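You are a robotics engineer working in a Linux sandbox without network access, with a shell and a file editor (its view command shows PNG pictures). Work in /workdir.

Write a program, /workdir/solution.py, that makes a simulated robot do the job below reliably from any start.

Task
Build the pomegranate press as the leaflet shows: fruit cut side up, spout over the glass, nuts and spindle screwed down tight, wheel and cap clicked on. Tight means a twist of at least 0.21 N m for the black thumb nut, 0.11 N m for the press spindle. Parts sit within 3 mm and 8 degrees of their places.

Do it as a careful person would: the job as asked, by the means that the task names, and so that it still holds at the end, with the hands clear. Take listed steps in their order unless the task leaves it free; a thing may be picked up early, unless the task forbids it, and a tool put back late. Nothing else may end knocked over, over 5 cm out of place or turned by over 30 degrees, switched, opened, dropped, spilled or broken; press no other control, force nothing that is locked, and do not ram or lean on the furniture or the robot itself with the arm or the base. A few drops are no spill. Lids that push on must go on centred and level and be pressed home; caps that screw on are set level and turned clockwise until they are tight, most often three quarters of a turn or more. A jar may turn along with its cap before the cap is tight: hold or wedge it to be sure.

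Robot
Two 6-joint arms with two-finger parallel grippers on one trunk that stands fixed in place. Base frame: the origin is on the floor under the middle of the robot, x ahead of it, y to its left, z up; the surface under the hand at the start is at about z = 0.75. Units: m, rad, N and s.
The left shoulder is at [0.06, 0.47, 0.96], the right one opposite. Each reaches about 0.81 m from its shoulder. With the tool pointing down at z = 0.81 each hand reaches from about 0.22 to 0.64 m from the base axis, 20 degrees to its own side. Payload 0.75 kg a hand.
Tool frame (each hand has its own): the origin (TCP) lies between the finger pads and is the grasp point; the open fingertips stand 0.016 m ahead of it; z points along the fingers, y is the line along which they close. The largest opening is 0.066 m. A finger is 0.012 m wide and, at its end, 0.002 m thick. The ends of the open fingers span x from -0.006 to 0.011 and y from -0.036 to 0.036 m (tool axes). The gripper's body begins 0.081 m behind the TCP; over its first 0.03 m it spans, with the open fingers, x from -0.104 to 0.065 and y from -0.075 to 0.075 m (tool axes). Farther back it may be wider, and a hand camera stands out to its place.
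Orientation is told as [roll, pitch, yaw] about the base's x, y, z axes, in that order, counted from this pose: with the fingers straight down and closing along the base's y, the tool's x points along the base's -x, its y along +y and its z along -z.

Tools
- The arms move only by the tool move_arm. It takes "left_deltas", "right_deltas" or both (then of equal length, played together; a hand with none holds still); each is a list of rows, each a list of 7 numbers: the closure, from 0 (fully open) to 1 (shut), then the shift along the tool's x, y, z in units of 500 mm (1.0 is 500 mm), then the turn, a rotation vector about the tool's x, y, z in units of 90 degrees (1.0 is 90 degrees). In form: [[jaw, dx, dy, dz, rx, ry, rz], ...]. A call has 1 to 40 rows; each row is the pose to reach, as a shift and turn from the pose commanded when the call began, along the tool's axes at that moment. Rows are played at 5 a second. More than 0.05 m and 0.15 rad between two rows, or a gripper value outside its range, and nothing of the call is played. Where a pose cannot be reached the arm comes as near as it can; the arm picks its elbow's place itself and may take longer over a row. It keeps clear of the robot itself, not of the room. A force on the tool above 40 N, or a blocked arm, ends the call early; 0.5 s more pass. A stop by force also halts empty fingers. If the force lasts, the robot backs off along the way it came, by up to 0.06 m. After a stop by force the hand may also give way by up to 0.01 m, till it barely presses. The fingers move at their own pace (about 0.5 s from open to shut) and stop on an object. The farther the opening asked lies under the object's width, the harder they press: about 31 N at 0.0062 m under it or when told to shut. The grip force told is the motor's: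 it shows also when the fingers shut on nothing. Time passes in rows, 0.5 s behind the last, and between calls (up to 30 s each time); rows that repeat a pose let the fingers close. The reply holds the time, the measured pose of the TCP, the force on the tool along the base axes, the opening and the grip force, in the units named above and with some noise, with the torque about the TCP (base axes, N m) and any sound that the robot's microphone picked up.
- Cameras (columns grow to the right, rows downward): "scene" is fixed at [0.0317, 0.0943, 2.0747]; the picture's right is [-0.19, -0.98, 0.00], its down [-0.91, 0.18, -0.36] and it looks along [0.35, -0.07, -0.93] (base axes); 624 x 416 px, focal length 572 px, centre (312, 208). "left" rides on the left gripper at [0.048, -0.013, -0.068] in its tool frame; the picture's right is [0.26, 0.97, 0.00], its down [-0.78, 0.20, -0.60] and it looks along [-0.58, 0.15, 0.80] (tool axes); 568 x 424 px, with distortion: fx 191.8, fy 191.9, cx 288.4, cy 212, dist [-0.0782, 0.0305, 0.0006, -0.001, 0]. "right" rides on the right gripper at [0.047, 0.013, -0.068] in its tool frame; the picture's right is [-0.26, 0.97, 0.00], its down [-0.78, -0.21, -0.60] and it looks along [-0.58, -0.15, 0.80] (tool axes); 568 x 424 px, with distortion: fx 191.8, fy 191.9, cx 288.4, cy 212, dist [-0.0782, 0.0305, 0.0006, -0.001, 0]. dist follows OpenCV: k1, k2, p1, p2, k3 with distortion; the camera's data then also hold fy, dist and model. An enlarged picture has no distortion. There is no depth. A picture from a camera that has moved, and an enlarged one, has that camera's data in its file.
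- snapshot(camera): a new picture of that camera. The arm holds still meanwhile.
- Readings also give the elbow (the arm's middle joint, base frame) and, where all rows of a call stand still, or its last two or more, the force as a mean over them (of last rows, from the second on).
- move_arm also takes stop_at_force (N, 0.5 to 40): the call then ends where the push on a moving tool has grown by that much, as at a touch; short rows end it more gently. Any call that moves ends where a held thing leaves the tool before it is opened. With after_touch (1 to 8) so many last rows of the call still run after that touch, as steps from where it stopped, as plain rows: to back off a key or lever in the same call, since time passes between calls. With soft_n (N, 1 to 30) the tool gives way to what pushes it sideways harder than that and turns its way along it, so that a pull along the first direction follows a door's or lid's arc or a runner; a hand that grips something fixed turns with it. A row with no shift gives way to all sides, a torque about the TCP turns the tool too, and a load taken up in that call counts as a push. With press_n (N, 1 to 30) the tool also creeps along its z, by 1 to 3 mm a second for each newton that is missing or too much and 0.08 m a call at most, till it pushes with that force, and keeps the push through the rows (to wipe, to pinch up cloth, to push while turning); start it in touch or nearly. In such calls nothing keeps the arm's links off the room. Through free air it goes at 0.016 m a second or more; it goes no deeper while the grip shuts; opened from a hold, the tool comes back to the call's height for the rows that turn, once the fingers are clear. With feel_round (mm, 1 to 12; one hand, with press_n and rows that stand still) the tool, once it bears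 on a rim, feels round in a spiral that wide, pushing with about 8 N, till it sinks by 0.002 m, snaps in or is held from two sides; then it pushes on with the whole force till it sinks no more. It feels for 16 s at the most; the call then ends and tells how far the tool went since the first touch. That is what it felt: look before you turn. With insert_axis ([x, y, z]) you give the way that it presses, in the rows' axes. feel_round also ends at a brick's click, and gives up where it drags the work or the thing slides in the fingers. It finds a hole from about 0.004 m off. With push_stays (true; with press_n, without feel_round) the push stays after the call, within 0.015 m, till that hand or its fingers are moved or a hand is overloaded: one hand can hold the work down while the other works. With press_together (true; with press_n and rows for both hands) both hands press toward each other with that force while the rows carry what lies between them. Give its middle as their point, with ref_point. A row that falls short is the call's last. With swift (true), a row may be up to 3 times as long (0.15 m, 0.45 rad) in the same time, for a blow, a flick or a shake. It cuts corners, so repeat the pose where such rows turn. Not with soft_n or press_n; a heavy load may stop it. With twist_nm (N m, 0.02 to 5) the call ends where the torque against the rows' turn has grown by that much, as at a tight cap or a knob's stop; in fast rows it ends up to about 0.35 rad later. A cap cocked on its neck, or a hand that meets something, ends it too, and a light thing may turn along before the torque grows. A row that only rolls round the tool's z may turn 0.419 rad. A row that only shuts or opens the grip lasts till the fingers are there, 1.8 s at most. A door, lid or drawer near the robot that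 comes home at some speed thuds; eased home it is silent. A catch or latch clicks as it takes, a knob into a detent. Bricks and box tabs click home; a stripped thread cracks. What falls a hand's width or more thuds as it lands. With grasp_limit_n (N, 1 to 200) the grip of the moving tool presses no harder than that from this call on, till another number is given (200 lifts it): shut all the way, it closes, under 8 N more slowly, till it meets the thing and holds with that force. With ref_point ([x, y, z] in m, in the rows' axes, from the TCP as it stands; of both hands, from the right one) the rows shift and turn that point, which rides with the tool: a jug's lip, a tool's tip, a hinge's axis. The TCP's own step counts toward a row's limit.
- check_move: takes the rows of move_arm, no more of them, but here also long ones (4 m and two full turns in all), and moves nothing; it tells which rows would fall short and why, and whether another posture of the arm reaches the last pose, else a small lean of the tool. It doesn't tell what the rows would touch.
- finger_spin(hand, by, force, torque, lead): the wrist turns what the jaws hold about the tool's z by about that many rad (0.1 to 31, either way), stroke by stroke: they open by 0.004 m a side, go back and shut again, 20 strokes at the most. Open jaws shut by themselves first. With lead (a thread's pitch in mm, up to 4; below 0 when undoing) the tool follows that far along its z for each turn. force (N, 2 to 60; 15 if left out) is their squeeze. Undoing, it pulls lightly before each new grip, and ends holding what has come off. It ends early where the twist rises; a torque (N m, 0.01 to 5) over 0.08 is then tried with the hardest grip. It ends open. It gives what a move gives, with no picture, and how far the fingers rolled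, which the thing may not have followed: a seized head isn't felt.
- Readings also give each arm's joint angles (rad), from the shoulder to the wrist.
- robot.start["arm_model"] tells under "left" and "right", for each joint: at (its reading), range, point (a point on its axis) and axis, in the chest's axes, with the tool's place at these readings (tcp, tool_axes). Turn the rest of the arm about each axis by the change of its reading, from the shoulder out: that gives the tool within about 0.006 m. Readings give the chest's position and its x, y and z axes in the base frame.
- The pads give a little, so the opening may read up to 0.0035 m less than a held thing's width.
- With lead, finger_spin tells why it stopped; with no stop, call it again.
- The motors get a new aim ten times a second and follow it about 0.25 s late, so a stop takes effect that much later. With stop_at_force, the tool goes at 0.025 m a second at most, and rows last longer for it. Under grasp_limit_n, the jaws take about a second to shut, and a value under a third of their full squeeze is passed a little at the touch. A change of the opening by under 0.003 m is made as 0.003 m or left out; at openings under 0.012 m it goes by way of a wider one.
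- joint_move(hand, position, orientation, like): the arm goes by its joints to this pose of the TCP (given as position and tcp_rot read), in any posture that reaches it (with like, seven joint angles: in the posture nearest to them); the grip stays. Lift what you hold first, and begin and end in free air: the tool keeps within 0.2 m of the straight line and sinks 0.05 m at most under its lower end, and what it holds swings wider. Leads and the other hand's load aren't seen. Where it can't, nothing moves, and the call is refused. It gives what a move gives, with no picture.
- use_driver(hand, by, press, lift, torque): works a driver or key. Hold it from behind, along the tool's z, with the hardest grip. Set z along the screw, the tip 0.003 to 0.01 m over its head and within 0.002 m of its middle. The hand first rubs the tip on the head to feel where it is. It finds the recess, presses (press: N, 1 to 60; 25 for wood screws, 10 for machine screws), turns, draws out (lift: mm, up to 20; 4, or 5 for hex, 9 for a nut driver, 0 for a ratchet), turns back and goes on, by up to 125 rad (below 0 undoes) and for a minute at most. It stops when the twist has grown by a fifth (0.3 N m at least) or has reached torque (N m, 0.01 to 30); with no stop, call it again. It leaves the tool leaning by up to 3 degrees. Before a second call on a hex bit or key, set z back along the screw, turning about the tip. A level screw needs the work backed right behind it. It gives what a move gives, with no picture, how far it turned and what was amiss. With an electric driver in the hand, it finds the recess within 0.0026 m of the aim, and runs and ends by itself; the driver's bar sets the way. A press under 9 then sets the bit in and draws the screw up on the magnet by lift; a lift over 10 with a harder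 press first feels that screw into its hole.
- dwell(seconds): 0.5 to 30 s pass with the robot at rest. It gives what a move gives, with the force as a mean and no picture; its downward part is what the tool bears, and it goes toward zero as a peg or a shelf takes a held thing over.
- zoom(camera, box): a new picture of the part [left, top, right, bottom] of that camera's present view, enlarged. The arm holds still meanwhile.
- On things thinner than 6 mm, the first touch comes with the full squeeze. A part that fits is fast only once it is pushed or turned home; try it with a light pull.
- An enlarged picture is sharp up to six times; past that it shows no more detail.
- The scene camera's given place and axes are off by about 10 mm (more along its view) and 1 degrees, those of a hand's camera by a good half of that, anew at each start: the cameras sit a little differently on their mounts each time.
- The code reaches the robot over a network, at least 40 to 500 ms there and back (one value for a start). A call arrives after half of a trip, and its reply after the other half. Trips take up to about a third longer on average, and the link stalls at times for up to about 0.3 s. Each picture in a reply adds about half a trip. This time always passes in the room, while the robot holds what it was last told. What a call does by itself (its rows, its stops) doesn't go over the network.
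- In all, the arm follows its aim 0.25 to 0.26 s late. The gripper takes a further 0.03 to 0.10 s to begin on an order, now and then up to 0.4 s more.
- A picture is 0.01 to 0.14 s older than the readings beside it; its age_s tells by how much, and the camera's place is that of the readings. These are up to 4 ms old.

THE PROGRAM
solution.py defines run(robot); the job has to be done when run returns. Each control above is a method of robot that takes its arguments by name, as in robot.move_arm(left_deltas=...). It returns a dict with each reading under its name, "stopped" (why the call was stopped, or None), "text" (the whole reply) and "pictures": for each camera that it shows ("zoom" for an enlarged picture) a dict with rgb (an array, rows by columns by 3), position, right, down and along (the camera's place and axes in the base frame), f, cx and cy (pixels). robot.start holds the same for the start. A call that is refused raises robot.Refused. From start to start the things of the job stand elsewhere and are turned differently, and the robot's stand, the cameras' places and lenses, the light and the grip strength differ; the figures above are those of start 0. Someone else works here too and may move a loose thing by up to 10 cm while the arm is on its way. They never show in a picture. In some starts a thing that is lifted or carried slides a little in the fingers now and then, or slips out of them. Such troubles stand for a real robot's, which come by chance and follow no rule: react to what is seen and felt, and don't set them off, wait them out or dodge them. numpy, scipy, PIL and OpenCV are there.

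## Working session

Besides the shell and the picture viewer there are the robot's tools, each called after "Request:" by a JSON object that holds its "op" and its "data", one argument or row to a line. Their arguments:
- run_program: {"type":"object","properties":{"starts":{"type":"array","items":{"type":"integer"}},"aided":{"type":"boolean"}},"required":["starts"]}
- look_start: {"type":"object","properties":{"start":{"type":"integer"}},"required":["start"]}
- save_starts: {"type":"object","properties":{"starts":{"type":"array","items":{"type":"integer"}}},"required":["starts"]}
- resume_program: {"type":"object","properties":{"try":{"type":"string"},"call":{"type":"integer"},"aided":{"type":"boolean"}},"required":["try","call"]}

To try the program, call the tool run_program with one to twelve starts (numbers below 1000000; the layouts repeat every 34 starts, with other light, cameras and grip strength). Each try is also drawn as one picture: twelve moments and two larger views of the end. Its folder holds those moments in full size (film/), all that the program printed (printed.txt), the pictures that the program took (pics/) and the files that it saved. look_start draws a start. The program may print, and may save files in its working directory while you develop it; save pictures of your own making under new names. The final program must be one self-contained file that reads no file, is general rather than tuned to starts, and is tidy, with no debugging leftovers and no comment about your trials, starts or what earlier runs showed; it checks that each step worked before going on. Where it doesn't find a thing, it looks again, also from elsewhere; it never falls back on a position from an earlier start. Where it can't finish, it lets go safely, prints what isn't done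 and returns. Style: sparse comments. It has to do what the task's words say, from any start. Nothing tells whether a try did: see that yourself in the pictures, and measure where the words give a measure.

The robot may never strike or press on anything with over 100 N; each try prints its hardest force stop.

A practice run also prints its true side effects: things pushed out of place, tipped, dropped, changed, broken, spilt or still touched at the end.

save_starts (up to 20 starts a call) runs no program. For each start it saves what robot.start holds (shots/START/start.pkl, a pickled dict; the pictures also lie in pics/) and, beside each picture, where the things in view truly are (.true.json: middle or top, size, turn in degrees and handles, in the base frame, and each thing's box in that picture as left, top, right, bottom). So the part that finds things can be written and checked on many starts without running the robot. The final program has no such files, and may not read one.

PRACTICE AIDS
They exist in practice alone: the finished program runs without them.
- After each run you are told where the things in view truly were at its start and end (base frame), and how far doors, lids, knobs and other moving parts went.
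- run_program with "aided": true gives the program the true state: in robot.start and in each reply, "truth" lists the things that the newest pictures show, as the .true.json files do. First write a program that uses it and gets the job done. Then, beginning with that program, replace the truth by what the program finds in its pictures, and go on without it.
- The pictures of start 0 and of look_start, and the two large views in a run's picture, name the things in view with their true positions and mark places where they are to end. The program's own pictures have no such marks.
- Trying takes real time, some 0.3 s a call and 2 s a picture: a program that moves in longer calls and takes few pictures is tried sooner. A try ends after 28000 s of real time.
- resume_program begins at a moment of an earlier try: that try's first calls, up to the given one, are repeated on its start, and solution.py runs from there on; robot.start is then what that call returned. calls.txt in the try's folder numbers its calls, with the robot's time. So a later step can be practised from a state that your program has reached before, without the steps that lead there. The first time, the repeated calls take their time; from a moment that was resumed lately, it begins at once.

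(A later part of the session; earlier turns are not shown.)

```bash
cd /workdir && cat src/h_cell.py
```

```text
# ---------------------------------------------------------------- the workplace

TRUNK = np.array([[0, 0, 0.18, 0.7, 0, 0, 0, 0.85, 1, 0]] + [[0.06, y, 0, 0, 0.1, 0, 0, 1.04, 1, 0] for y in (-0.47, 0.47)])
PARTS = ["glass", "strainer", "pan", "disc", "fruit", "basket", "plate", "column", "column", "crossbar",
         "washer", "washer", "nut", "nut", "spindle", "wheel", "cap"]
UNFASTENED = set(PARTS[:7])


class Cell:
    """Knows the arms, the cameras and where the things are."""

    def __init__(self, robot):
        self.robot = robot
        self.arms = [Arm(robot, side) for side in HANDS]
        self.camera = FixedCamera(robot.start["pictures"]["scene"])
        self.calibration = Calibration([*self.arms, self.camera])
        self.base = Thing("base")
        self.things = [self.base]
        self.clutter, self.rack, self.ground = TRUNK, None, None

    def obstacles(self, *without):
        standing = [t for t in self.things if t.T is not None and t.holder is None and t not in without]
        return np.vstack([self.clutter] + [t.obstacles() for t in standing])

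    def rest(self, arm):
        return arm.readings(hand_pose((0.15, -0.62 * arm.sign, 1.08), -0.9 * arm.sign, 0))

    def park(self, arm):
        if norm(arm.q - self.rest(arm)) > 0.1:
            self.travel(arm, self.rest(arm), False)

    def travel(self, arm, goal, alone=True, **options):
        for other in self.arms:
            if alone and other is not arm:
                self.park(other)
        legs = route(arm, arm.q, goal, self.obstacles(), arm.opening, arm.load(), **options)
        if legs is None:
            raise Trouble(f"no free way for the {arm.side} arm")
        arm.follow(legs)

    def make_room(self):
        for arm in self.arms:
            up = lifted(arm, arm.q, 1.06) or [arm.q]
            arm.follow([up, list(np.linspace(up[-1], self.rest(arm), 40))])

    def viewpoints(self, arm, place, marks):
        """Joint readings, well above everything near a place, from which the hand's camera shows these marks."""
        random, found, hand = np.random.default_rng(1), [], fingers(FULL_OPENING, 3)
        for _ in range(4000):
            point = place + random.uniform((-0.26, -0.22, 0.25), (0, 0.22, 0.32))
            T = hand_pose(point, random.uniform(-2.2, 2.2), random.uniform(-35, 50) * DEG)
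            q = arm.readings(T) if 0.28 < point[0] < 0.6 else None
            if q is None or q[2] < 0.6 or abs(q[3]) > 1.3 or abs(q[5]) > 2.6 or q[4] < 0.4:
                continue
            local = apply(inv(arm.camera(q)[0]), marks)
            if (np.abs(local[:, :2]) < (0.95, 0.75) * local[:, 2:]).all():
                if hand.hides(apply(inv(T), marks), arm.mount[:3, 3]).mean() < 0.1:
                    found.append(q)
        return [q for q in found[:200] if clearance(arm, q, self.obstacles(), FULL_OPENING) > 0.04]

    def sight_base(self, arm):
        calibration, place = self.calibration, len(self.calibration.places) - 1
        T, doubt = calibration.places[place], calibration.doubt(arm, arm.q, place)
        blur = 2 * norm(doubt[:3]).max()
        view = arm.look(np.vstack([apply(T, BASE.corners) + d for d in np.r_[np.eye(3), -np.eye(3)] * blur]), 1.05)
        doubt = np.c_[doubt, spread(3, 0.7)]
        fit = locate_in_depth([(view, arm.blockers())], BASE, T, root(doubt @ doubt.T), range(-24, 25, 8))
        keep(view, [(BASE, fit.T)], "cal")  #DBG
        log(f"sight {arm.side} score {fit.score:.2f} n {fit.count} surprise {fit.surprise:.1f} {mmdeg(offset(T, fit.T))}")  #DBG
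        if fit.score < 0.38 or fit.count < 60:
            return False
        calibration.add(arm, arm.q, place, view, fit)
        self.base.T = calibration.places[place]
        return True

    def sight_fingers(self, arm):
        shape = Shape(*fingers(arm.opening).solids[::2], *finger_windows(arm.opening))
        view = arm.look(apply(arm.T, [(x, y, z) for x in (-0.01, 0.02) for y in (-0.045, 0.045) for z in (-0.015, 0.02)]))
        fit = locate_in_depth([(view, ())], shape, arm.T, 2 * self.calibration.doubt(arm, arm.q, None), range(-9, 10, 3))
        keep(view, [(shape, fit.T)], "fingers")  #DBG
        log(f"fingers {arm.side} score {fit.score:.2f} n {fit.count} surprise {fit.surprise:.1f} {mmdeg(offset(arm.T, fit.T))}")  #DBG
        if fit.score > 0.38:
            self.calibration.add(arm, arm.q, None, view, fit)
        return fit.score > 0.38

    def calibrate(self, arm, views=7):
        """Looks at the base from the postures that tell the most about the arm's errors."""
        calibration, done, fingers_seen = self.calibration, 0, 0
        options = self.viewpoints(arm, self.base.T[:3, 3], apply(self.base.T, self.base.kind.skin[::9]))

        def worth(q):
            C, target, J = calibration.chain_of(arm, q, len(calibration.places) - 1)
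            far = norm(C[:3, 3] - target[:3, 3]) / 0.3
            J = np.linalg.solve(spread(0.5 * far ** 2, 0.15 * far), J)
            return np.linalg.slogdet(np.eye(6) + J @ calibration.covariance @ J.T)[1] - 0.2 * norm(q - arm.q)

        for _ in range(min(views + 5, len(options))):
            q = options.pop(max(range(len(options)), key=lambda k: worth(options[k])))
            self.travel(arm, q, gap=0.035)
            done += self.sight_base(arm)
            if done >= 3 and fingers_seen < 3:
                fingers_seen += self.sight_fingers(arm)
            if done == views:
                return calibration.weed()
        raise Trouble(f"the {arm.side} camera does not find the base")

    def get_bearings(self):
        self.make_room()
        view = overview(self.robot, self.camera)
        fit = find_base(TopView(view))
        if fit is None:
            raise Trouble("the base is not to be seen")
        self.calibration.new_place(fit.T)
        self.calibration.add(self.camera, None, len(self.calibration.places) - 1, view, fit)
        self.base.T = self.calibration.places[-1]
        for arm in self.arms:
            self.calibrate(arm)
        self.rack = Thing("rack", level(find_rack(self.look_over()).T))
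        self.things += [self.rack] + [Thing(name) for name in PARTS]
        for name, seats in RACK_SEATS.items():
            for thing, at in zip(self.named(name), seats):
                thing.mount(self.rack, frame(np.array(at) * MM))

    def named(self, name):
        return [thing for thing in self.things if thing.name == name]

    def look_over(self):
        for arm in self.arms:
            self.park(arm)
        view = overview(self.robot, self.camera)
        keep(view, [], "over")  #DBG
        return TopView(view)

    def assembly(self, carrier, skip=()):
        """The shape of the base or the rack with all that sits on it, and those things."""
        things = [t for t in self.things if t.parent is carrier and t not in skip]
        return Shape(*carrier.kind.shape.solids, *[Posed(t.kind.shape, t.pose) for t in things]), things

    def follow_up(self, top, carrier, finder):
        """Notices when the base or the rack has been moved."""
        shape, _ = self.assembly(carrier)
        fit = top.fit(shape, level(carrier.T), shift=3, turn=1)
        log(f"  {carrier.name} {fit.score:.2f} {mmdeg(offset(level(carrier.T), fit.T))}")  #DBG
        anew = finder(top) if fit.score < 0.4 else None
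        if anew is not None:
            anew = top.fit(shape, level(anew.T), shift=3, turn=1)
            log(f"  {carrier.name} anew {anew.score:.2f} {mmdeg(offset(level(carrier.T), anew.T))}")  #DBG
            fit = anew if anew.score > fit.score + 0.1 else fit
        move = offset(carrier.T, fit.T)
        if fit.score > 0.3 and (norm(move[:2]) > 5 * MM or abs(move[5]) > 2 * DEG):
            carrier.T = level(fit.T)

    def search(self, thing):
        """Looks for a thing with the hands' cameras, first where it was lost and where the table is hidden from above."""
        eye, known = self.camera.nominal[:3, 3], [t for t in self.things if t.T is not None]
        behind = [level(t.T)[:3, 3] + 0.11 * unit((t.T[:3, 3] - eye) * (1, 1, 0)) for t in (self.base, self.rack)]
        last = [] if thing.lost_at is None else [np.r_[thing.lost_at[:2], TABLE]]
        for place in last + behind + [np.array([0.48, y, TABLE]) for y in (0.35, 0.05, -0.25)]:
            marks = place + [0.06 * heading(a) for a in range(6)]

            def worth(option):
                C = option[0].camera(option[1])[0]
                hidden = np.any([t.kind.shape.hides(apply(inv(t.T), marks), apply(inv(t.T), C[:3, 3])) for t in known], 0)
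                return unit(C[:3, 3] - place)[2] - C[2, 2] - hidden.mean()

            options = [(arm, q) for arm in self.arms for q in self.viewpoints(arm, place + (0.1, 0, 0), marks)[:40]]
            if options:
                arm, q = max(options, key=worth)
                self.travel(arm, q, gap=0.035)
                view = arm.look(place + 2.5 * (marks - place))
                keep(view, [], "search")  #DBG
                top = TopView(view)
                for found in survey(top, [thing], known, None, 2) or survey(top, [thing], known, self.base, 2):
                    thing.T = found.T
                    middles = np.insert(self.clutter[:, :2], 2, thing.middle[2], 1)
                    self.clutter = self.clutter[distances(middles, thing.obstacles(), False) > 0.015]
                    return
        thing.mirages = []
        raise Trouble(f"the {thing.name} is not to be seen")

    def take_stock(self):
        """Finds the loose parts anew; one that is hidden from above is taken to be where it was last seen."""
        top = self.look_over()
        self.follow_up(top, self.base, find_base)
        self.follow_up(top, self.rack, find_rack)
        loose = [t for t in self.things if t.name in PARTS and t.parent is None]
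        known = [t for t in self.things if t not in loose]
        found, hidden = survey(top, loose, known), top.cover([t for t in known if t is not self.rack])
        pairs = [(1 if old.T is None else norm(offset(old.T, new.T)[:3]), old, new)
                 for old in loose for new in found if old.name == new.name]
        for _, old, new in sorted(pairs, key=lambda pair: pair[0]):
            if old in loose and new in found:
                if old.T is None or not lies(new.T) or norm(apply(inv(old.T) @ new.T, new.kind.skin) - new.kind.skin).max() > 0.012:
                    old.T = new.T
                loose.remove(old)
                found.remove(new)
        for thing in loose:
            if thing.T is not None and hidden[top.cover([thing], 0)].sum() < 0.25 * top.cover([thing], 0).sum():
                thing.T = None
            if thing.T is None:
                self.seek_aloft(top, thing)
            log(f"not found {thing.name} {thing.T is not None}")  #DBG
        self.clutter = np.vstack([TRUNK, find_clutter(top, [t for t in self.things if t.T is not None])])
        self.ground = Ground(top)

    def seek_aloft(self, top, thing):
        """Looks whether a lost thing has fallen into one of its seats, or onto the board of the base or the rack."""
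        places = [(self.rack, frame(np.array(at) * MM)) for at in RACK_SEATS.get(thing.name, ())]
        places += [(self.base, thing.seat.start())] if thing.seat else []
        others = [t for t in self.things if t.T is not None]
        for parent, pose in places:
            if not any(t.name == thing.name and norm(offset(t.T, parent.T @ pose)[:3]) < 0.01 for t in others):
                score = top.fit(thing.kind.shape, parent.T @ pose, others, turn=3.0 if thing.kind.symmetry else 0.0).score
                log(f"  in seat {thing.name} {parent.name} {score:.2f}")  #DBG
                if score > 0.42:
                    return thing.mount(parent, pose)
        for deck in (self.rack, self.base):
            for found in survey(top, [thing], others, deck):
                thing.T = found.T
                return

    def blockers(self, arm, *skip):
        return arm.blockers() + [(t.kind.shape, t.T) for t in self.things if t.T is not None and t not in skip]

    def aim(self, arm, thing, margin):
        corners = apply(thing.T, thing.kind.skin)
        return arm.look(np.vstack([corners + d for d in np.r_[np.eye(3), -np.eye(3)] * margin]), 1.05)

    def sight(self, arm, thing, shift, turn, view=None, pivot=None):
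        """Fits a thing to a picture of the hand's camera; shift and turn tell how sure its pose is, about a pivot."""
        view = view or self.aim(arm, thing, 2.5 * max(shift) * MM)
        pivot = frame(apply(thing.T, (0, 0, thing.kind.at))) if pivot is None else pivot
        doubt = lever(pivot[:3, 3], thing.T[:3, 3]) @ spread(shift, turn, pivot[:3, :3])
        blockers = self.blockers(arm, thing)
        fit = locate([(view, blockers)], thing.kind.shape, thing.T, doubt)
        if fit.score < 0.5:
            wider = locate_widely(view, blockers, thing.kind.shape, thing.T, 4 * doubt)
            log(f"  wider {fit.score:.2f} {wider.score:.2f} n {fit.count} {wider.count} {mmdeg(offset(fit.T, wider.T))}")  #DBG
            fit = wider if wider.score > fit.score + 0.12 and wider.count > 0.6 * fit.count else fit
        keep(view, [(thing.kind.shape, fit.T)], thing.name)  #DBG
        log(f"  sight {thing.name} score {fit.score:.2f} n {fit.count} surprise {fit.surprise:.1f} {mmdeg(offset(thing.T, fit.T))}")  #DBG
        return fit

    def sight_press(self, arm, shift=2.0, turn=0.4, views=(), skip=()):
        """Measures the base, with all that is built on it, where the hand's camera sees it now."""
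        shape, built = self.assembly(self.base, skip)
        views = [self.aim(arm, self.base, 2 * shift * MM), *views]
        blockers = self.blockers(arm, self.base, *built)
        prior, middle = level(self.base.T), self.base.T[:3, 3] + 0.1 * UP
        doubt = lever(middle, prior[:3, 3]) @ spread([shift, shift, 2], [0.4, 0.4, turn])
        sights = [(view, blockers) for view in views]
        fit = locate(sights, shape, prior, doubt, 2)
        if fit.score < 0.42:
            wider = locate_in_depth(sights, shape, prior, 3 * doubt, (-6, 0, 6))
            log(f"  wider press {fit.score:.2f} {wider.score:.2f} n {fit.count} {wider.count} {mmdeg(offset(fit.T, wider.T))}")  #DBG
            fit = wider if wider.score > fit.score + 0.04 and wider.count > 0.6 * fit.count else fit
        [keep(view, [(shape, fit.T)], "press") for view in views[::2]]  #DBG
        log(f"  sight press score {fit.score:.2f} n {fit.count} surprise {fit.surprise:.1f} {mmdeg(offset(prior, fit.T))}")  #DBG
        if fit.score < 0.31:
            raise Trouble("the press is not where it was")
        self.base.T = fit.T
```

```bash
cd /workdir && cat src/g_survey.py
```

```text
# ---------------------------------------------------------------- finding the things from above

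AREA = np.array([(x, y, z) for x in (0.22, 0.85) for y in (-0.5, 0.64) for z in (TABLE, TABLE + 0.06)])


def overview(robot, camera, points=AREA, detail=0.9 * MM):
    """One large picture of the scene camera, pieced together from enlarged ones."""
    lens = camera.lens
    size, centre = np.array(lens["rgb"].shape[1::-1]), np.array([lens["cx"], lens["cy"]])
    local = apply(inv(camera.camera(None)[0]), points)
    pixels = np.clip(local[:, :2] / local[:, 2:] * lens["f"] + centre, 0, size)
    tile = size // np.clip(round(local[:, 2].mean() / lens["f"] / detail), 2, 6)
    low = np.minimum(pixels.min(0).astype(int), size - tile)
    high = np.maximum(pixels.max(0).astype(int), low + tile)
    scale = size[0] / tile[0]
    whole = np.zeros((*((high - low) * scale).astype(int)[::-1], 3), np.uint8)
    steps = [np.linspace(a, b - t, math.ceil((b - a) / t)).astype(int) for a, b, t in zip(low, high, tile)]
    for corner in itertools.product(*steps):
        part = robot.zoom(camera="scene", box=[int(v) for v in (*corner, *(corner + tile))])["pictures"]["zoom"]
        gain = scale * lens["f"] / part["f"]
        shift = (centre - low) * scale - 0.5 - gain * (np.array([part["cx"], part["cy"]]) - 0.5)
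        cv2.warpAffine(np.ascontiguousarray(part["rgb"][..., :3]), np.c_[np.eye(2) * gain, shift], whole.shape[1::-1],
                       whole, borderMode=cv2.BORDER_TRANSPARENT)
    cx, cy = (centre - low) * scale
    return View({"rgb": whole, "f": lens["f"] * scale, "cx": cx, "cy": cy}, camera.camera(None)[0])


class TopView:
    """A picture laid flat on the table, a millimetre to the pixel; rows run along x, columns along y."""

    def __init__(self, view):
        self.view, self.origin = view, AREA.min(0) - (0.03, 0.03, 0)
        self.size = ((np.ptp(AREA, axis=0)[1::-1] + 0.09) / MM).astype(int)
        lens = np.array([[view.f, 0, view.centre[0]], [0, view.f, view.centre[1]], [0, 0, 1]])
        self.H = np.linalg.inv(lens @ inv(view.T)[:3] @ np.c_[[0, MM, 0, 0], [MM, 0, 0, 0], [*self.origin, 1]])
        self.rgb = self.flatten(view.smooth)
        shown = cv2.warpPerspective(np.ones(view.size[::-1], np.uint8), self.H, self.size) > 0
        r, g, b = np.moveaxis(np.log(self.rgb + 4), 2, 0)
        middle = shown & (g > np.percentile(g[shown], 80) - 0.8)
        middle[:100] = middle[450:] = False
        warmth, blush = (v - np.median(v[middle]) for v in (r - b, r - g))
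        shine = g - np.median(g[middle])
        sun = np.clip(warmth - 0.1, 0, np.clip(2 * shine + 0.1, 0, 0.25))
        wood = shown & (abs(warmth - sun) < 0.22) & (abs(blush - 0.4 * sun) < 0.12) & (shine > -0.8)
        light = cv2.blur(g * wood, (121, 121)) / np.maximum(cv2.blur(wood * np.float32(1), (121, 121)), 1e-3)
        grey = warmth < -0.35
        self.colours = {"wood": wood, "grey": grey, "red": 2 * blush - warmth > 0.4, "any": shown,
                        "black": grey & (g < light - 0.15), "white": grey & (g > light + 0.2),
                        "steel": grey & (g > light - 0.7), "clear": (abs(warmth + 0.28) < 0.14) & (abs(blush + 0.14) < 0.08),
                        "brass": (warmth > 0.1) & (blush < 0.1), "seeds": cv2.dilate(np.uint8(blush > 0.25), np.ones((7, 7))) > 0}
        self.edges, self.glare = oriented_edges(self.rgb), self.rgb[..., 0] > 235
        contours = cv2.findContours(cv2.morphologyEx(np.uint8(wood), cv2.MORPH_OPEN, np.ones((9, 9))),
                                    cv2.RETR_EXTERNAL, cv2.CHAIN_APPROX_SIMPLE)[0]
        table = cv2.fillConvexPoly(np.zeros(wood.shape, np.uint8), cv2.convexHull(max(contours, key=cv2.contourArea)), 1)
        self.inland = cv2.distanceTransform(np.pad(table, 1), cv2.DIST_L2, 5)[1:-1, 1:-1] * MM
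        self.leaflet = self.pale_sheet()
        self.field = (self.inland > 0) & (cv2.dilate(np.uint8(self.leaflet), np.ones((9, 41))) == 0)
        self.field[int((0.78 - self.origin[0]) / MM):] = False

    def pale_sheet(self):
        """The cells of the leaflet, the one large pale thing at the back of the table."""
        pale = np.uint8(self.colours["grey"] & ~self.colours["black"] & (self.inland > 0))
        pale = cv2.morphologyEx(cv2.morphologyEx(pale, cv2.MORPH_CLOSE, np.ones((5, 5))), cv2.MORPH_OPEN, np.ones((5, 15)))
        pale[:int((0.6 - self.origin[0]) / MM)] = 0
        contours = cv2.findContours(pale, cv2.RETR_EXTERNAL, cv2.CHAIN_APPROX_SIMPLE)[0]
        sheet = np.zeros_like(pale)
        for contour in contours:
            if cv2.contourArea(contour) > 2e4 and cv2.boundingRect(contour)[2] > 300:
                cv2.fillPoly(sheet, [contour], 1)
        sheet = cv2.morphologyEx(cv2.morphologyEx(sheet, cv2.MORPH_CLOSE, np.ones((3, 91))), cv2.MORPH_OPEN, np.ones((3, 101)))
        return cv2.dilate(sheet, np.ones((7, 15))) > 0

    def flatten(self, image):
        return cv2.warpPerspective(image, self.H, self.size, borderMode=cv2.BORDER_REPLICATE)

    def point(self, cell, height=0.0):
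        """The point at this height over the table that is seen at a cell."""
        ground = self.origin + np.r_[cell, 0] * MM
        return ground + (self.view.eye - ground) * height / (self.view.eye[2] - TABLE)

    def cells(self, points):
        eye = self.view.eye
        ground = eye + (points - eye) * (eye[2] - TABLE) / (eye[2] - points[..., 2:])
        return (ground - self.origin)[..., :2] / MM

    def at_height(self, image, height):
        """Moves what an image shows at this height (mm) to the cells that lie right under it."""
        a, b = (self.cells(self.origin + np.array([k, k, height]) * MM)[::-1] for k in (0, 1))
        return cv2.warpAffine(image, np.c_[np.diag(b - a), a], self.size, flags=cv2.INTER_LINEAR | cv2.WARP_INVERSE_MAP)

    def gain(self, height):
        return 1 / (1 - height * MM / (self.view.eye[2] - TABLE))

    def circles(self, radius, height):
        """For each cell, how well a level circle of this radius and height (mm) stands over it."""
        total = 0
        for k in range(48):
            dx, dy = heading(k * math.tau / 48)[:2] * radius * self.gain(height)
            total = total + np.roll(self.edges[(k + 1) // 2 % 12], (-round(dy), -round(dx)), (0, 1))
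        return self.at_height(total / 48, height)

    def share(self, mask, inner, outer, height):
        """For each cell, the share of a level ring over it that is seen within a mask."""
        n = int(outer * self.gain(height)) + 1
        radius = np.hypot(*np.mgrid[-n:n + 1, -n:n + 1]) / self.gain(height)
        kernel = np.float32((radius >= inner) & (radius <= outer))
        return self.at_height(cv2.filter2D(np.float32(mask), -1, kernel / kernel.sum()), height)

    def likeness(self, name):
        rims, colour, *ring = LOOKS[name]
        return np.mean([self.circles(*rim) for rim in rims], 0) * np.minimum(0.15 + 1.2 * self.share(self.colours[colour], *ring), 1)

    def peaks(self, image, count):
        image = image * self.field
        found = np.argwhere((image == maximum_filter(image, 15)) & (image > 0.3 * image.max()))
        return [(image[tuple(cell)], self.point(cell)) for cell in found[np.argsort(-image[tuple(found.T)])[:count]]]

    def cover(self, things, margin=3):
        """The cells at which these things are seen."""
        mask = np.zeros(self.size[::-1], np.uint8)
        for thing in things:
            for skin in thing.kind.skins:
                cv2.fillConvexPoly(mask, cv2.convexHull(np.int32(self.cells(apply(thing.T, skin))[:, ::-1])), 1)
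        return cv2.dilate(mask, np.ones((2 * margin + 1,) * 2)) > 0

    def patches(self, mask, gaps=3, specks=5):
        """Middle cell, long and short side, direction and area of each patch of a mask, the largest first."""
        mask = cv2.morphologyEx(mask.astype(np.uint8), cv2.MORPH_CLOSE, np.ones((gaps, gaps)))
        mask = cv2.morphologyEx(mask, cv2.MORPH_OPEN, np.ones((specks, specks)))
        found = []
        for contour in cv2.findContours(mask, cv2.RETR_EXTERNAL, cv2.CHAIN_APPROX_SIMPLE)[0]:
            corners = cv2.boxPoints(cv2.minAreaRect(contour))[:, ::-1]
            short, long = sorted((corners[1] - corners[0], corners[2] - corners[1]), key=norm)
            found.append((corners.mean(0), norm(long) * MM, norm(short) * MM, math.atan2(long[1], long[0]),
                          cv2.contourArea(contour) * MM ** 2))
        return sorted(found, key=lambda patch: -patch[4])

    def fit(self, shape, T, others=(), shift=2.0, turn=0.0):
        doubt = spread([shift, shift, 1.5], [0.1, 0.1, turn + 0.01])
        return refine([(self.view, [(t.kind.shape, t.T) for t in others])], shape, T, doubt, T, (3, 2, 1.5, 1, 1))


class Ground:
    """Tells how far points lie inside the table's edge, and how far from anything but bare table."""

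    def __init__(self, top):
        bare = cv2.morphologyEx(np.uint8(top.colours["wood"] | top.glare), cv2.MORPH_CLOSE, np.ones((5, 5))) | (top.inland < 4 * MM)
        self.origin = top.origin
        self.maps = np.dstack([top.inland, cv2.distanceTransform(bare, cv2.DIST_L2, 5) * MM])[::2, ::2].copy()

    def __call__(self, points):
        cells = np.clip((points - self.origin)[:, :2] / (2 * MM), 0, np.array(self.maps.shape[:2]) - 1).astype(int)
        return self.maps[cells[:, 0], cells[:, 1]].T


# Rims (radius, height) of each round thing; then its colour and the ring (radii, height) that has this colour.
LOOKS = {
    "pan": ([(46, 19.5), (43.2, 19.5)], "steel", 8, 36, 4),
    "basket": ([(34, 49.5), (30.6, 49.5)], "steel", 31, 33.5, 50),
    "disc": ([(29, 8.5)], "white", 7, 27, 9),
    "fruit": ([(28.2, 27)], "seeds", 8, 22, 26),
    "wheel": ([(29.3, 13), (29.3, 5), (4.5, 19)], "black", 8, 26, 13),
    "plate": ([(29, 5), (29, 0), (9, 29.5)], "black", 0, 26, 6),
    "strainer": ([(24.6, 21.5), (16.4, 16)], "steel", 0, 24, 18),
    "nut": ([(16, 15.5), (4.5, 15.5)], "black", 6, 14, 16),
    "cap": ([(10.5, 11.9), (10.4, 0)], "red", 0, 8, 12),
    "glass": ([(19.8, 41.5), (20, 0), (17, 7.3)], "clear", 0, 15, 20),
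    "washer": ([(12, 3.5), (4.6, 3.5)], "brass", 6, 11, 4),
    "column": ([(9.5, 139.5), (4.6, 139.5)], "steel", 5, 9, 140),
    "bush": ([(13, 25.5), (6.6, 25.5)], "red", 15, 30, 14),
}


def find_base(top):
    fits = []
    for cell, long, short, direction, _ in top.patches(top.colours["red"]):
        if 0.12 < short and long < 0.4:
            for yaw in direction + np.arange(4) * math.pi / 2:
                prior = frame(top.point(cell, 0.02) - 0.02 * UP, rz(yaw)) @ frame((0, 0.025, 0))
                doubt = np.c_[spread([12, 12, 0], [0, 0, 5])[:, [0, 1, 5]],
                              np.r_[unit(prior[:3, 3] - top.view.eye) * 0.02, 0, 0, 0], spread(0, 0.7)[:, 3:5]]
                fits.append(locate([(top.view, ())], BASE, prior, doubt))
    best = max(fits, key=lambda fit: fit.merit, default=None)
    return best if best and best.score > 0.3 else None


def find_rack(top):
    """Finds the rack by the washers, the tops of the columns and the holder on it."""
    marks = [(top.circles(12, 21.5), RACK_SEATS["washer"]), (top.circles(13, 33.5) + top.circles(6.8, 34), [HOLDER]),
             ((top.circles(9.5, 149.5) + top.circles(4.5, 149.5)) / 2, RACK_SEATS["column"])]
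    marks = [(cv2.dilate(image, np.ones((2, 2)), anchor=(0, 0))[::2, ::2], seats) for image, seats in marks]
    options = []
    for yaw in np.arange(0, 360, 1.5) * DEG:
        total = sum(np.roll(image, -np.round(rz(yaw)[:2] @ seat / 2).astype(int), (0, 1)) for image, seats in marks for seat in seats)
        options.append((total.max(), frame(top.point(2 * np.array(np.unravel_index(total.argmax(), total.shape))), rz(yaw))))
    fits = [top.fit(LOADED_RACK, T, turn=1.5) for _, T in sorted(options, key=lambda option: -option[0])[:6]]
    return max(fits, key=lambda fit: fit.score)


def turned_to(top, point, colour, marks):
    """The upright pose at a point that lays the most of these marks (mm) on a colour."""
    poses = [frame(point, rz(yaw)) for yaw in np.arange(0, 360, 2) * DEG]
    cells = [np.clip(top.cells(apply(T, np.array(marks) * MM)), 0, top.size[::-1] - 1).astype(int) for T in poses]
    hits = np.array([top.colours[colour][tuple(c.T)].mean() for c in cells])
    hits = sum(np.roll(hits, k) for k in range(-2, 3)) / 5
    return poses[hits.argmax()], hits.max()


def find_standing(top, name, others, deck):
    """Upright poses at which a thing of this name may stand, on the table or on a deck's board, with a rating of each."""
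    kind, found, floor = KINDS[name], [], 0 if deck is None else deck.kind.room[0, 7]
    shown = top.at_height(np.float32(~top.cover([t for t in others if t.name != "rack" and t is not deck], 0)), kind.top / MM / 2)
    for likeness, point in top.peaks(top.at_height(top.likeness("bush" if name == "crossbar" else name) * shown, floor / MM), 6):
        if deck is not None and distances(point[None] + floor / 2 * UP, deck.obstacles()[:1])[0] > 0:
            continue
        point = point + floor * UP
        T, backing = frame(point), 1.0
        if name == "crossbar":
            T, backing = turned_to(top, point, "red", [(s * x, y, 14) for s in (-1, 1) for x in (25, 40, 55, 84) for y in (-10, 10)])
        elif name == "pan":
            T, _ = turned_to(top, point, "grey", [(x, -y, 10) for y in range(52, 80, 4) for x in (-6, 0, 6)])
        fit = top.fit(kind.shape, T, others, turn=2.0 if kind.symmetry else 0.0)
        found.append((backing * math.sqrt(max(likeness, 0) * fit.score), level(fit.T, point[2])))
    return found


def find_lying(top, name, others):
    """Matches of a long metal thing that lies where none of the others is, the best first."""
    kind, image = KINDS[name], top.view.steeliness(0.7)
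    broad = cv2.erode(np.uint8(top.colours["grey"] & top.field & ~top.cover(others)), np.ones((33, 33)))
    field = np.uint8(top.field & (cv2.dilate(broad, np.ones((65, 65))) == 0))
    image[cv2.warpPerspective(field, top.H, top.view.size, flags=cv2.WARP_INVERSE_MAP) == 0] = -0.5
    for thing in others:
        for skin in thing.kind.skins if thing.name != "rack" else ():
            cv2.fillConvexPoly(image, cv2.convexHull(np.int32(top.view.pixels(apply(thing.T, skin)))), -0.5)
    flat = top.flatten(np.maximum(image, 0))
    spots = cv2.blur(flat, (15, 15)) - 2 * cv2.blur(flat, (75, 75))
    fits = []
    for _, point in top.peaks(top.at_height(spots, 15), 4):
        for yaw in np.arange(4) * math.pi / 2:
            centre = [*point[:2], TABLE + kind.width / 2 + 2 * MM, yaw, 5 * DEG]
            fits.append(match_metal([(top.view, image)], kind, centre, [9 * MM, 9 * MM, 2 * MM, 0.6, 5 * DEG], 6))
    fits = [fit for fit in fits if fit.score > 0.33 and apply(fit.T, kind.skin)[:, 2].min() > TABLE - 9 * MM]
    return sorted(fits, key=lambda fit: -fit.score)


def find_fallen(top, thing, others):
    """The pose of a round thing that lies on its side: where it lay before, or at a spot of its colour."""
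    kind, blockers = thing.kind, [(t.kind.shape, t.T) for t in others]
    if thing.T is None:
        mask = top.colours["red" if thing.name == "cap" else "grey"] & top.field & ~top.cover(others)
        inner, outer, height = np.array([min(kind.radius, kind.top / 2), math.hypot(kind.radius, kind.top / 2), kind.radius]) / MM
        spots = top.share(mask, 0, inner, height) - 1.5 * top.share(mask, outer + 2, outer + 12, height)
        starts = [(point, np.arange(12) * math.tau / 12) for share, point in top.peaks(spots, 3) if share > 0.25]
    else:
        starts = [(thing.middle, [bearing(thing.T)])] if lies(thing.T) else []
    fits = [locate_fallen(top.view, blockers, kind, *start) for start in starts]
    log(f"  fallen {thing.name} {[(round(fit.score, 2), fit.count, fit.T[:2, 3] * 1e3) for fit in fits]}")  #DBG
    return sorted((fit for fit in fits if fit.score > (0.35 if thing.name == "glass" else 0.43)), key=lambda fit: -fit.score)


def survey(top, wanted, known, deck=None, patience=1):
    """Finds things like the wanted ones, the plainest first, apart from each other and from the known ones.

    A place that has proved empty `patience` times is passed over.
    """
    found, names = [], [thing.name for thing in wanted]
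    options = [(rating, name, T) for name in sorted(set(names) & {*LOOKS, "crossbar"})
               for rating, T in find_standing(top, name, known, deck)]
    for thing in wanted:
        if thing.T is not None and not lies(thing.T):
            fit = top.fit(thing.kind.shape, thing.T, known, turn=2.0 if thing.kind.symmetry else 0.0)
            options += [(0.31, thing.name, level(fit.T, thing.T[2, 3]))] if fit.score > 0.45 else []

    def familiar(name, T):
        return any(t.name == name and t.T is not None and norm(offset(t.T, T)[:2]) < 7 * MM for t in wanted)

    def wanting(new):
        misses = sum(norm(new.middle - point) < 0.015 for t in wanted if t.name == new.name for point in t.mirages)
        return sum(t.name == new.name for t in found) < names.count(new.name) and misses < patience

    for rating, name, T in sorted(options, key=lambda option: -option[0] - 0.1 * familiar(*option[1:])):
        thing = Thing(name, T)
        others = np.vstack([t.obstacles() for t in known + found])
        free = distances(apply(T, thing.kind.skin * (0.7, 0.7, 0) + (0, 0, 0.008)), others).min() > 0
        if rating > (0.18 if name == "glass" else 0.3) and free and wanting(thing):
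            if not familiar(name, T):  #DBG
                log(f"found {name} {rating:.2f} {T[:2, 3] * 1e3}")  #DBG
            found.append(thing)
    for old in sorted(wanted, key=lambda t: (t.name in RODS, t.name == "column")):
        if old.name in RODS + ROLLERS and sum(t.name == old.name for t in found) < names.count(old.name):
            fits = find_lying(top, old.name, known + found) if old.name in RODS else find_fallen(top, old, known + found)
            found += [thing for thing in (Thing(old.name, fit.T) for fit in fits) if wanting(thing)][:1]
            if fits and not familiar(old.name, fits[0].T):  #DBG
                log(f"found lying {old.name} {fits[0].score:.2f} {fits[0].T[:3, 3] * 1e3} tilt {tilt_of(fits[0].T) / DEG:.0f}")  #DBG
    return found


def find_clutter(top, things):
    """Obstacles for the leaflet, which leans back, and for whatever else is on the table."""
    rows = []
    if top.leaflet.any():
        x, y = top.origin[:2, None] + np.array(np.nonzero(top.leaflet)) * MM
        foot = y[x < x.min() + 0.04]
        rows += [[x.min() + 0.155 + 0.2 * h, (foot.min() + foot.max()) / 2, 0.15, np.ptp(foot) / 2, 0, 0, 0, TABLE + h + 0.1, 1, 0]
                 for h in (0, 0.1, 0.2)]
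    plain = top.colours["wood"] | top.glare | top.cover(things, 6)
    plain |= cv2.dilate(np.uint8(top.leaflet), np.ones((21, 61))) > 0
    strange = np.uint8(top.colours["any"] & (top.inland > 6 * MM) & ~plain)
    strange = cv2.morphologyEx(cv2.morphologyEx(strange, cv2.MORPH_CLOSE, np.ones((7, 7))), cv2.MORPH_OPEN, np.ones((11, 11)))
    for row in range(0, int((0.8 - top.origin[0]) / MM), 50):
        for y, x, width, length, _ in cv2.connectedComponentsWithStats(strange[row:row + 50])[2][1:]:
            middle = top.point((row + x + length / 2, y + width / 2))
            rows.append([*middle[:2], length * MM / 2, width * MM / 2, 0, 0, 0, TABLE + min(0.05, width * MM + 0.01), 1, 0])
    return np.array(rows).reshape(-1, 10)
```

```bash
cd /workdir && cat src/f_plan.py
```

```text
# ---------------------------------------------------------------- keeping clear

def distances(points, obstacles, floor=True):
    """Signed distance from each point to the nearest obstacle or to the table."""
    x, y, hx, hy, r, wall, low, high, c, s = obstacles.T
    dx, dy, z = points[:, :1] - x, points[:, 1:2] - y, points[:, 2:]
    u, v = np.abs(c * dx + s * dy) - hx, np.abs(c * dy - s * dx) - hy
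    side = np.hypot(np.maximum(u, 0), np.maximum(v, 0)) + np.minimum(np.maximum(u, v), 0) - r
    side = np.where(wall > 0, np.abs(side + wall / 2) - wall / 2, side)
    over = np.maximum(low - z, z - high)
    gap = np.hypot(np.maximum(side, 0), np.maximum(over, 0)) + np.minimum(np.maximum(side, over), 0)
    return np.minimum(gap.min(1, initial=1.0), points[:, 2] - TABLE if floor else 1.0)


def finger_skin():
    points = []
    for z in (*np.arange(15.5, -20, -3), -22, -27, -33, -40, -50, -60):
        s = (15.5 - max(z, -40)) / 55.5
        low, high = (-1.6 - 20.4 * s, 8.4 + 10.5 * s) if z > -45 else (-29, 26)
        points += [(x, y, z) for x in np.linspace(low, high, 3 + 2 * (z < -10)) for y in (5.5 * s, 1.8 + 24.6 * s)]
    return np.array(points) * MM


def hand_balls():
    """Balls (middle and radius) that fill the gripper's body, its camera and its housing, with a margin."""
    balls = [(x, y, -96, 21) for x in (-10, 10) for y in np.linspace(-60, 60, 7)]
    balls += [(x, y, z, 20) for x, z in ((32, -85), (52, -76)) for y in (-14, 14)]
    balls += [(x, y, z, 22) for x, z in ((-35, -122), (-60, -127), (-88, -116), (-82, -135)) for y in (-10, 10)]
    balls += [(0, 0, z, 42) for z in (-125, -150, -175, -200)]
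    return np.array(balls) * MM


FINGER_SKIN, HAND_BALLS = finger_skin(), hand_balls()


def finger_points(opening):
    return np.vstack([(FINGER_SKIN + (0, opening / 2, 0)) * (1, side, 1) for side in (-1, 1)])


def clearance(arm, q, obstacles, opening, load=None, exempt=None, floor=True):
    """How near the fingers, the held thing's points or the arm come to the obstacles.

    The fingers are not checked against the `exempt` obstacles, which they are meant to touch.
    """
    T, joints, _ = arm.links(q + arm.misreading(q))
    tips = apply(T, finger_points(opening) if load is None else np.vstack([finger_points(opening), load]))
    limb = joints[3] + np.linspace(0.1, 1, 8)[:, None] * (joints[2] - joints[3])
    bulk = np.vstack([apply(T, HAND_BALLS[:, :3]), limb])
    everything = obstacles if exempt is None else np.vstack([obstacles, exempt])
    return min(distances(tips, obstacles, floor).min(), (distances(bulk, everything) - np.r_[HAND_BALLS[:, 3], [0.04] * 8]).min())


def lifted(arm, q, height):
    """The leg that raises the tool to a height, drawing it in toward the shoulder where it must."""
    T = arm.tool(q)
    inward = unit((arm.shoulder - T[:3, 3] + T[:3, 2] * TOOL_LENGTH) * (1, 1, 0))
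    for pull in (0, 0.01, 0.025, 0.05, 0.09):
        leg = arm.leg(q, shifted(T, UP * max(height - T[2, 3], 0) + inward * pull))
        if leg is not None:
            return leg
    return None


def joint_line(a, b):
    return list(np.linspace(a, b, 2 + int(np.abs(a - b).max() / 0.03)))


def exits(arm, q, clear):
    """Ways out from a posture: some way straight up, and then by the joints."""
    random, found = np.random.default_rng(0), []
    for rise in random.uniform(0, 0.16, 90):
        up = lifted(arm, q, arm.tool(q)[2, 3] + rise)
        if up is not None and clear(up):
            on = joint_line(up[-1], up[-1] + random.uniform() * random.normal((0, -0.5, 0, 0, 0, 0), 0.3))
            if strain(on[-1]) < strain(q) + 1 and arm.readings(arm.tool(on[-1]), on[-1]) is not None and clear(on):
                found.append([up, on])
    return found


def route(arm, start, goal, obstacles, opening, load=None, gap=0.012):
    """Legs from one set of joint readings to another: up no higher than needed, across, and down."""
    ends = [arm.tool(q) for q in (start, goal)]
    floor = [clearance(arm, q, obstacles, opening, load) for q in (start, goal)]

    def clear(leg, least):
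        return all(clearance(arm, q, obstacles, opening, load) >= least for q in leg[::-1])

    low, high = sorted(T[2, 3] for T in ends)
    least = [min(f - 1.5 * MM, 4 * MM) for f in floor]
    for loosely, height in itertools.product((load is None, True), [low, *np.arange(high, 1.2, 0.02)]):
        up, down = lifted(arm, start, height), lifted(arm, goal, height)
        if up is None or down is None:
            continue
        options = [arm.leg(up[-1], arm.tool(down[-1]), turns) for turns in (0, 1, -1)]
        options = [leg for leg in options if leg is not None and np.abs(leg[-1] - down[-1]).max() < 0.05]
        if loosely:
            options.append(joint_line(up[-1], down[-1]))
        for across in options:
            if clear(across, gap) and clear(up, least[0]) and clear(down, least[1]):
                return [up, across, down[::-1]]
    ways = [[way for way in exits(arm, q, functools.partial(clear, least=room)) if clear(way[1][-1:], gap + 0.01)]
            for q, room in zip((start, goal), least)]
    for (up, out), (down, into) in sorted(itertools.product(*ways), key=lambda pair: norm(pair[0][1][-1] - pair[1][1][-1])):
        if clear(joint_line(out[-1], into[-1]), gap):
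            return [up, out, joint_line(out[-1], into[-1]), into[::-1], down[::-1]]
    return None


# ---------------------------------------------------------------- choosing grips

TILTS = np.array([0, -12, 12, -22, 22, -32, 32, -41, 41, -50, 50, -60, 60, -72, 72, -85, 85]) * DEG


def hand_pose(point, azimuth, tilt, grip=(0, 0, 0)):
    """The tool's pose with `grip` at the point; a positive tilt leans the hand back, away from the azimuth."""
    return frame(point, rz(azimuth) @ ry(-tilt) @ DOWN) @ frame(-np.array(grip, float))


def lean_of(T):
    return math.atan2(-T[2, 0], -T[2, 2])


def grip_pose(kind, azimuth, tilt, side, slant):
    """The tool's pose in the frame of the thing that it grips; slanted jaws pinch a head across its rims or faces."""
    if slant:
        grip = (3.4 * MM, 0, (22.5 if abs(slant) > 1 else 10.5) * MM)
        return frame((0, 0, kind.bulge), rz(azimuth) @ rx(slant)) @ hand_pose((0, 0, 0), 0, tilt, grip)
    lift = 5 * MM * (abs(math.cos(tilt)) + abs(math.sin(tilt)) - 1) if kind.at < 0.013 else 0
    point = rz(azimuth) @ (0, side * kind.aside, kind.at + lift)
    return hand_pose(point, azimuth, tilt, (2.5 * MM * (tilt != 0), 0, 10.5 * MM))


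def run_in(thing, T):
    """How far from its grip the hand comes down: the wall of a lying tube is reached from its end."""
    return T[:3, 2] * (0.02 if thing.kind.aside and lies(T) else 0.0)


def holds(thing, T):
    """The tilts, sides and slants by which a thing at this pose may be gripped."""
    found = list(itertools.product(TILTS, (1, -1) if thing.kind.aside else (1,), (0,)))
    if lies(T):
        found += [(sign * tilt * DEG, 1, 0) for tilt in (97, 110, 122, 133) for sign in (-1, 1)]
    if lies(T) and thing.name in ("spindle", "glass"):
        found += [(math.pi / 2, 1, sign * math.pi / 2) for sign in (-1, 1)]
    if lies(T) and thing.name == "spindle":
        found += [(sign * tilt * DEG, 1, slant * DEG) for tilt in (30, 42, 124, 136) for sign in (-1, 1) for slant in (-70, -36, 36, 70)]
    return found


def azimuths(thing, side):
    return [a for a in np.arange(24) * math.tau / 24 if thing.name != "pan" or side * math.cos(a) > -0.7]


def strain(q):
    """A price for postures near a straight elbow, a straight wrist or the end of a joint's travel."""
    ends = np.delete(to_ends(q), 2)
    straight = 2 * math.exp((0.3 - q[2]) / 0.15) + 3 * math.exp(-abs(q[4]) / 0.2)
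    return straight + (q[4] < 0) + np.exp(-ends / 0.1).sum() + 8 * np.exp(-ends[2:] / 0.04).sum() + 0.1 * q[3] ** 2


class Stances:
    """The ways in which the arms can hold a thing at one pose and raise it straight by `rise`."""

    def __init__(self, thing, T, rise, obstacles, seat=False):
        self.thing, self.T, self.rise, self.seat, self.known = thing, T, rise, seat, {}
        self.opening, self.least = (thing.kind.ajar, -0.5 * MM) if seat else (thing.kind.open, 1.5 * MM)
        self.own, self.run_in = thing.obstacles(T), run_in(thing, T)
        reach = norm(obstacles[:, :2] - T[:2, 3]) - norm(obstacles[:, 2:4]) - obstacles[:, 4]
        self.obstacles = obstacles[reach < 0.4]

    def price(self, arm, grip):
        T = self.T @ grip
        if abs(T[2, 1]) > 0.35 or T[2, 2] > 0.1 or apply(T, finger_points(self.opening))[:, 2].min() < TABLE - 1 * MM:
            return math.inf
        q = arm.readings(T)
        top = None if q is None else arm.readings(raised(T, self.rise), q)
        if top is None or np.abs(top - q).max() > 1.2 or self.run_in.any() and arm.readings(shifted(T, self.run_in), q) is None:
            return math.inf
        gap = 1.0
        for height in np.r_[0, self.rise, np.arange(0.035, TABLE + 0.2 - T[2, 3], 0.035)]:
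            on_way = arm.readings(shifted(T, self.run_in + height * UP), q) if height else q
            if on_way is not None:
                spare = clearance(arm, on_way, self.obstacles, self.opening, exempt=self.own, floor=False)
                gap = min(gap, spare - 4 * MM * (height > self.rise + 0.01))
            if gap < self.least:
                return math.inf
        lean = lean_of(T)
        price = 4 * math.exp(-gap / (5 * MM)) + max(strain(q), strain(top)) + (lean / 0.8) ** 2 + 0.6 * max(lean, 0) + 3 * abs(T[2, 1])
        if self.seat and len(self.thing.kind.marks):
            marks = apply(inv(grip), self.thing.kind.marks)
            price += (~arm.covers(marks) | fingers(self.thing.kind.width, 2).hides(marks, arm.mount[:3, 3])).sum()
        return price

    def options(self, arm, hold):
        key = arm, hold
            prices = [(self.price(arm, grip_pose(self.thing.kind, a, *hold)), a) for a in azimuths(self.thing, hold[1])]
            self.known[key] = sorted(option for option in prices if option[0] < math.inf)


class Carry:
    """Which arm takes a thing, by which grip, and by how much it turns a round thing on the way."""

    def __init__(self, price, arm, grip, turn):
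        self.price, self.arm, self.grip, self.turn = price, arm, grip, turn


def carries(arms, source, target):
    """The ways to take a thing from one pose to another in one go, the cheapest first."""
    kind, found = source.thing.kind, []
    for hold, arm in itertools.product(holds(source.thing, source.T), arms):
        if not lies(target.T) and any((hold[0] / 0.8) ** 2 > carry.price for carry in found) or not source.options(arm, hold):
            continue
        for (first, a), (second, b) in itertools.product(source.options(arm, hold), target.options(arm, hold)):
            turn = wrap(b - a)
            if not kind.symmetry or abs(math.remainder(turn, kind.symmetry)) < 1e-6:
                swing = norm(rotvec(target.T[:3, :3] @ rz(turn) @ source.T[:3, :3].T))
                found.append(Carry(first + second + 0.1 * swing + (hold[2] != 0), arm, (a, *hold), turn))
    return sorted(found, key=lambda carry: carry.price)
```

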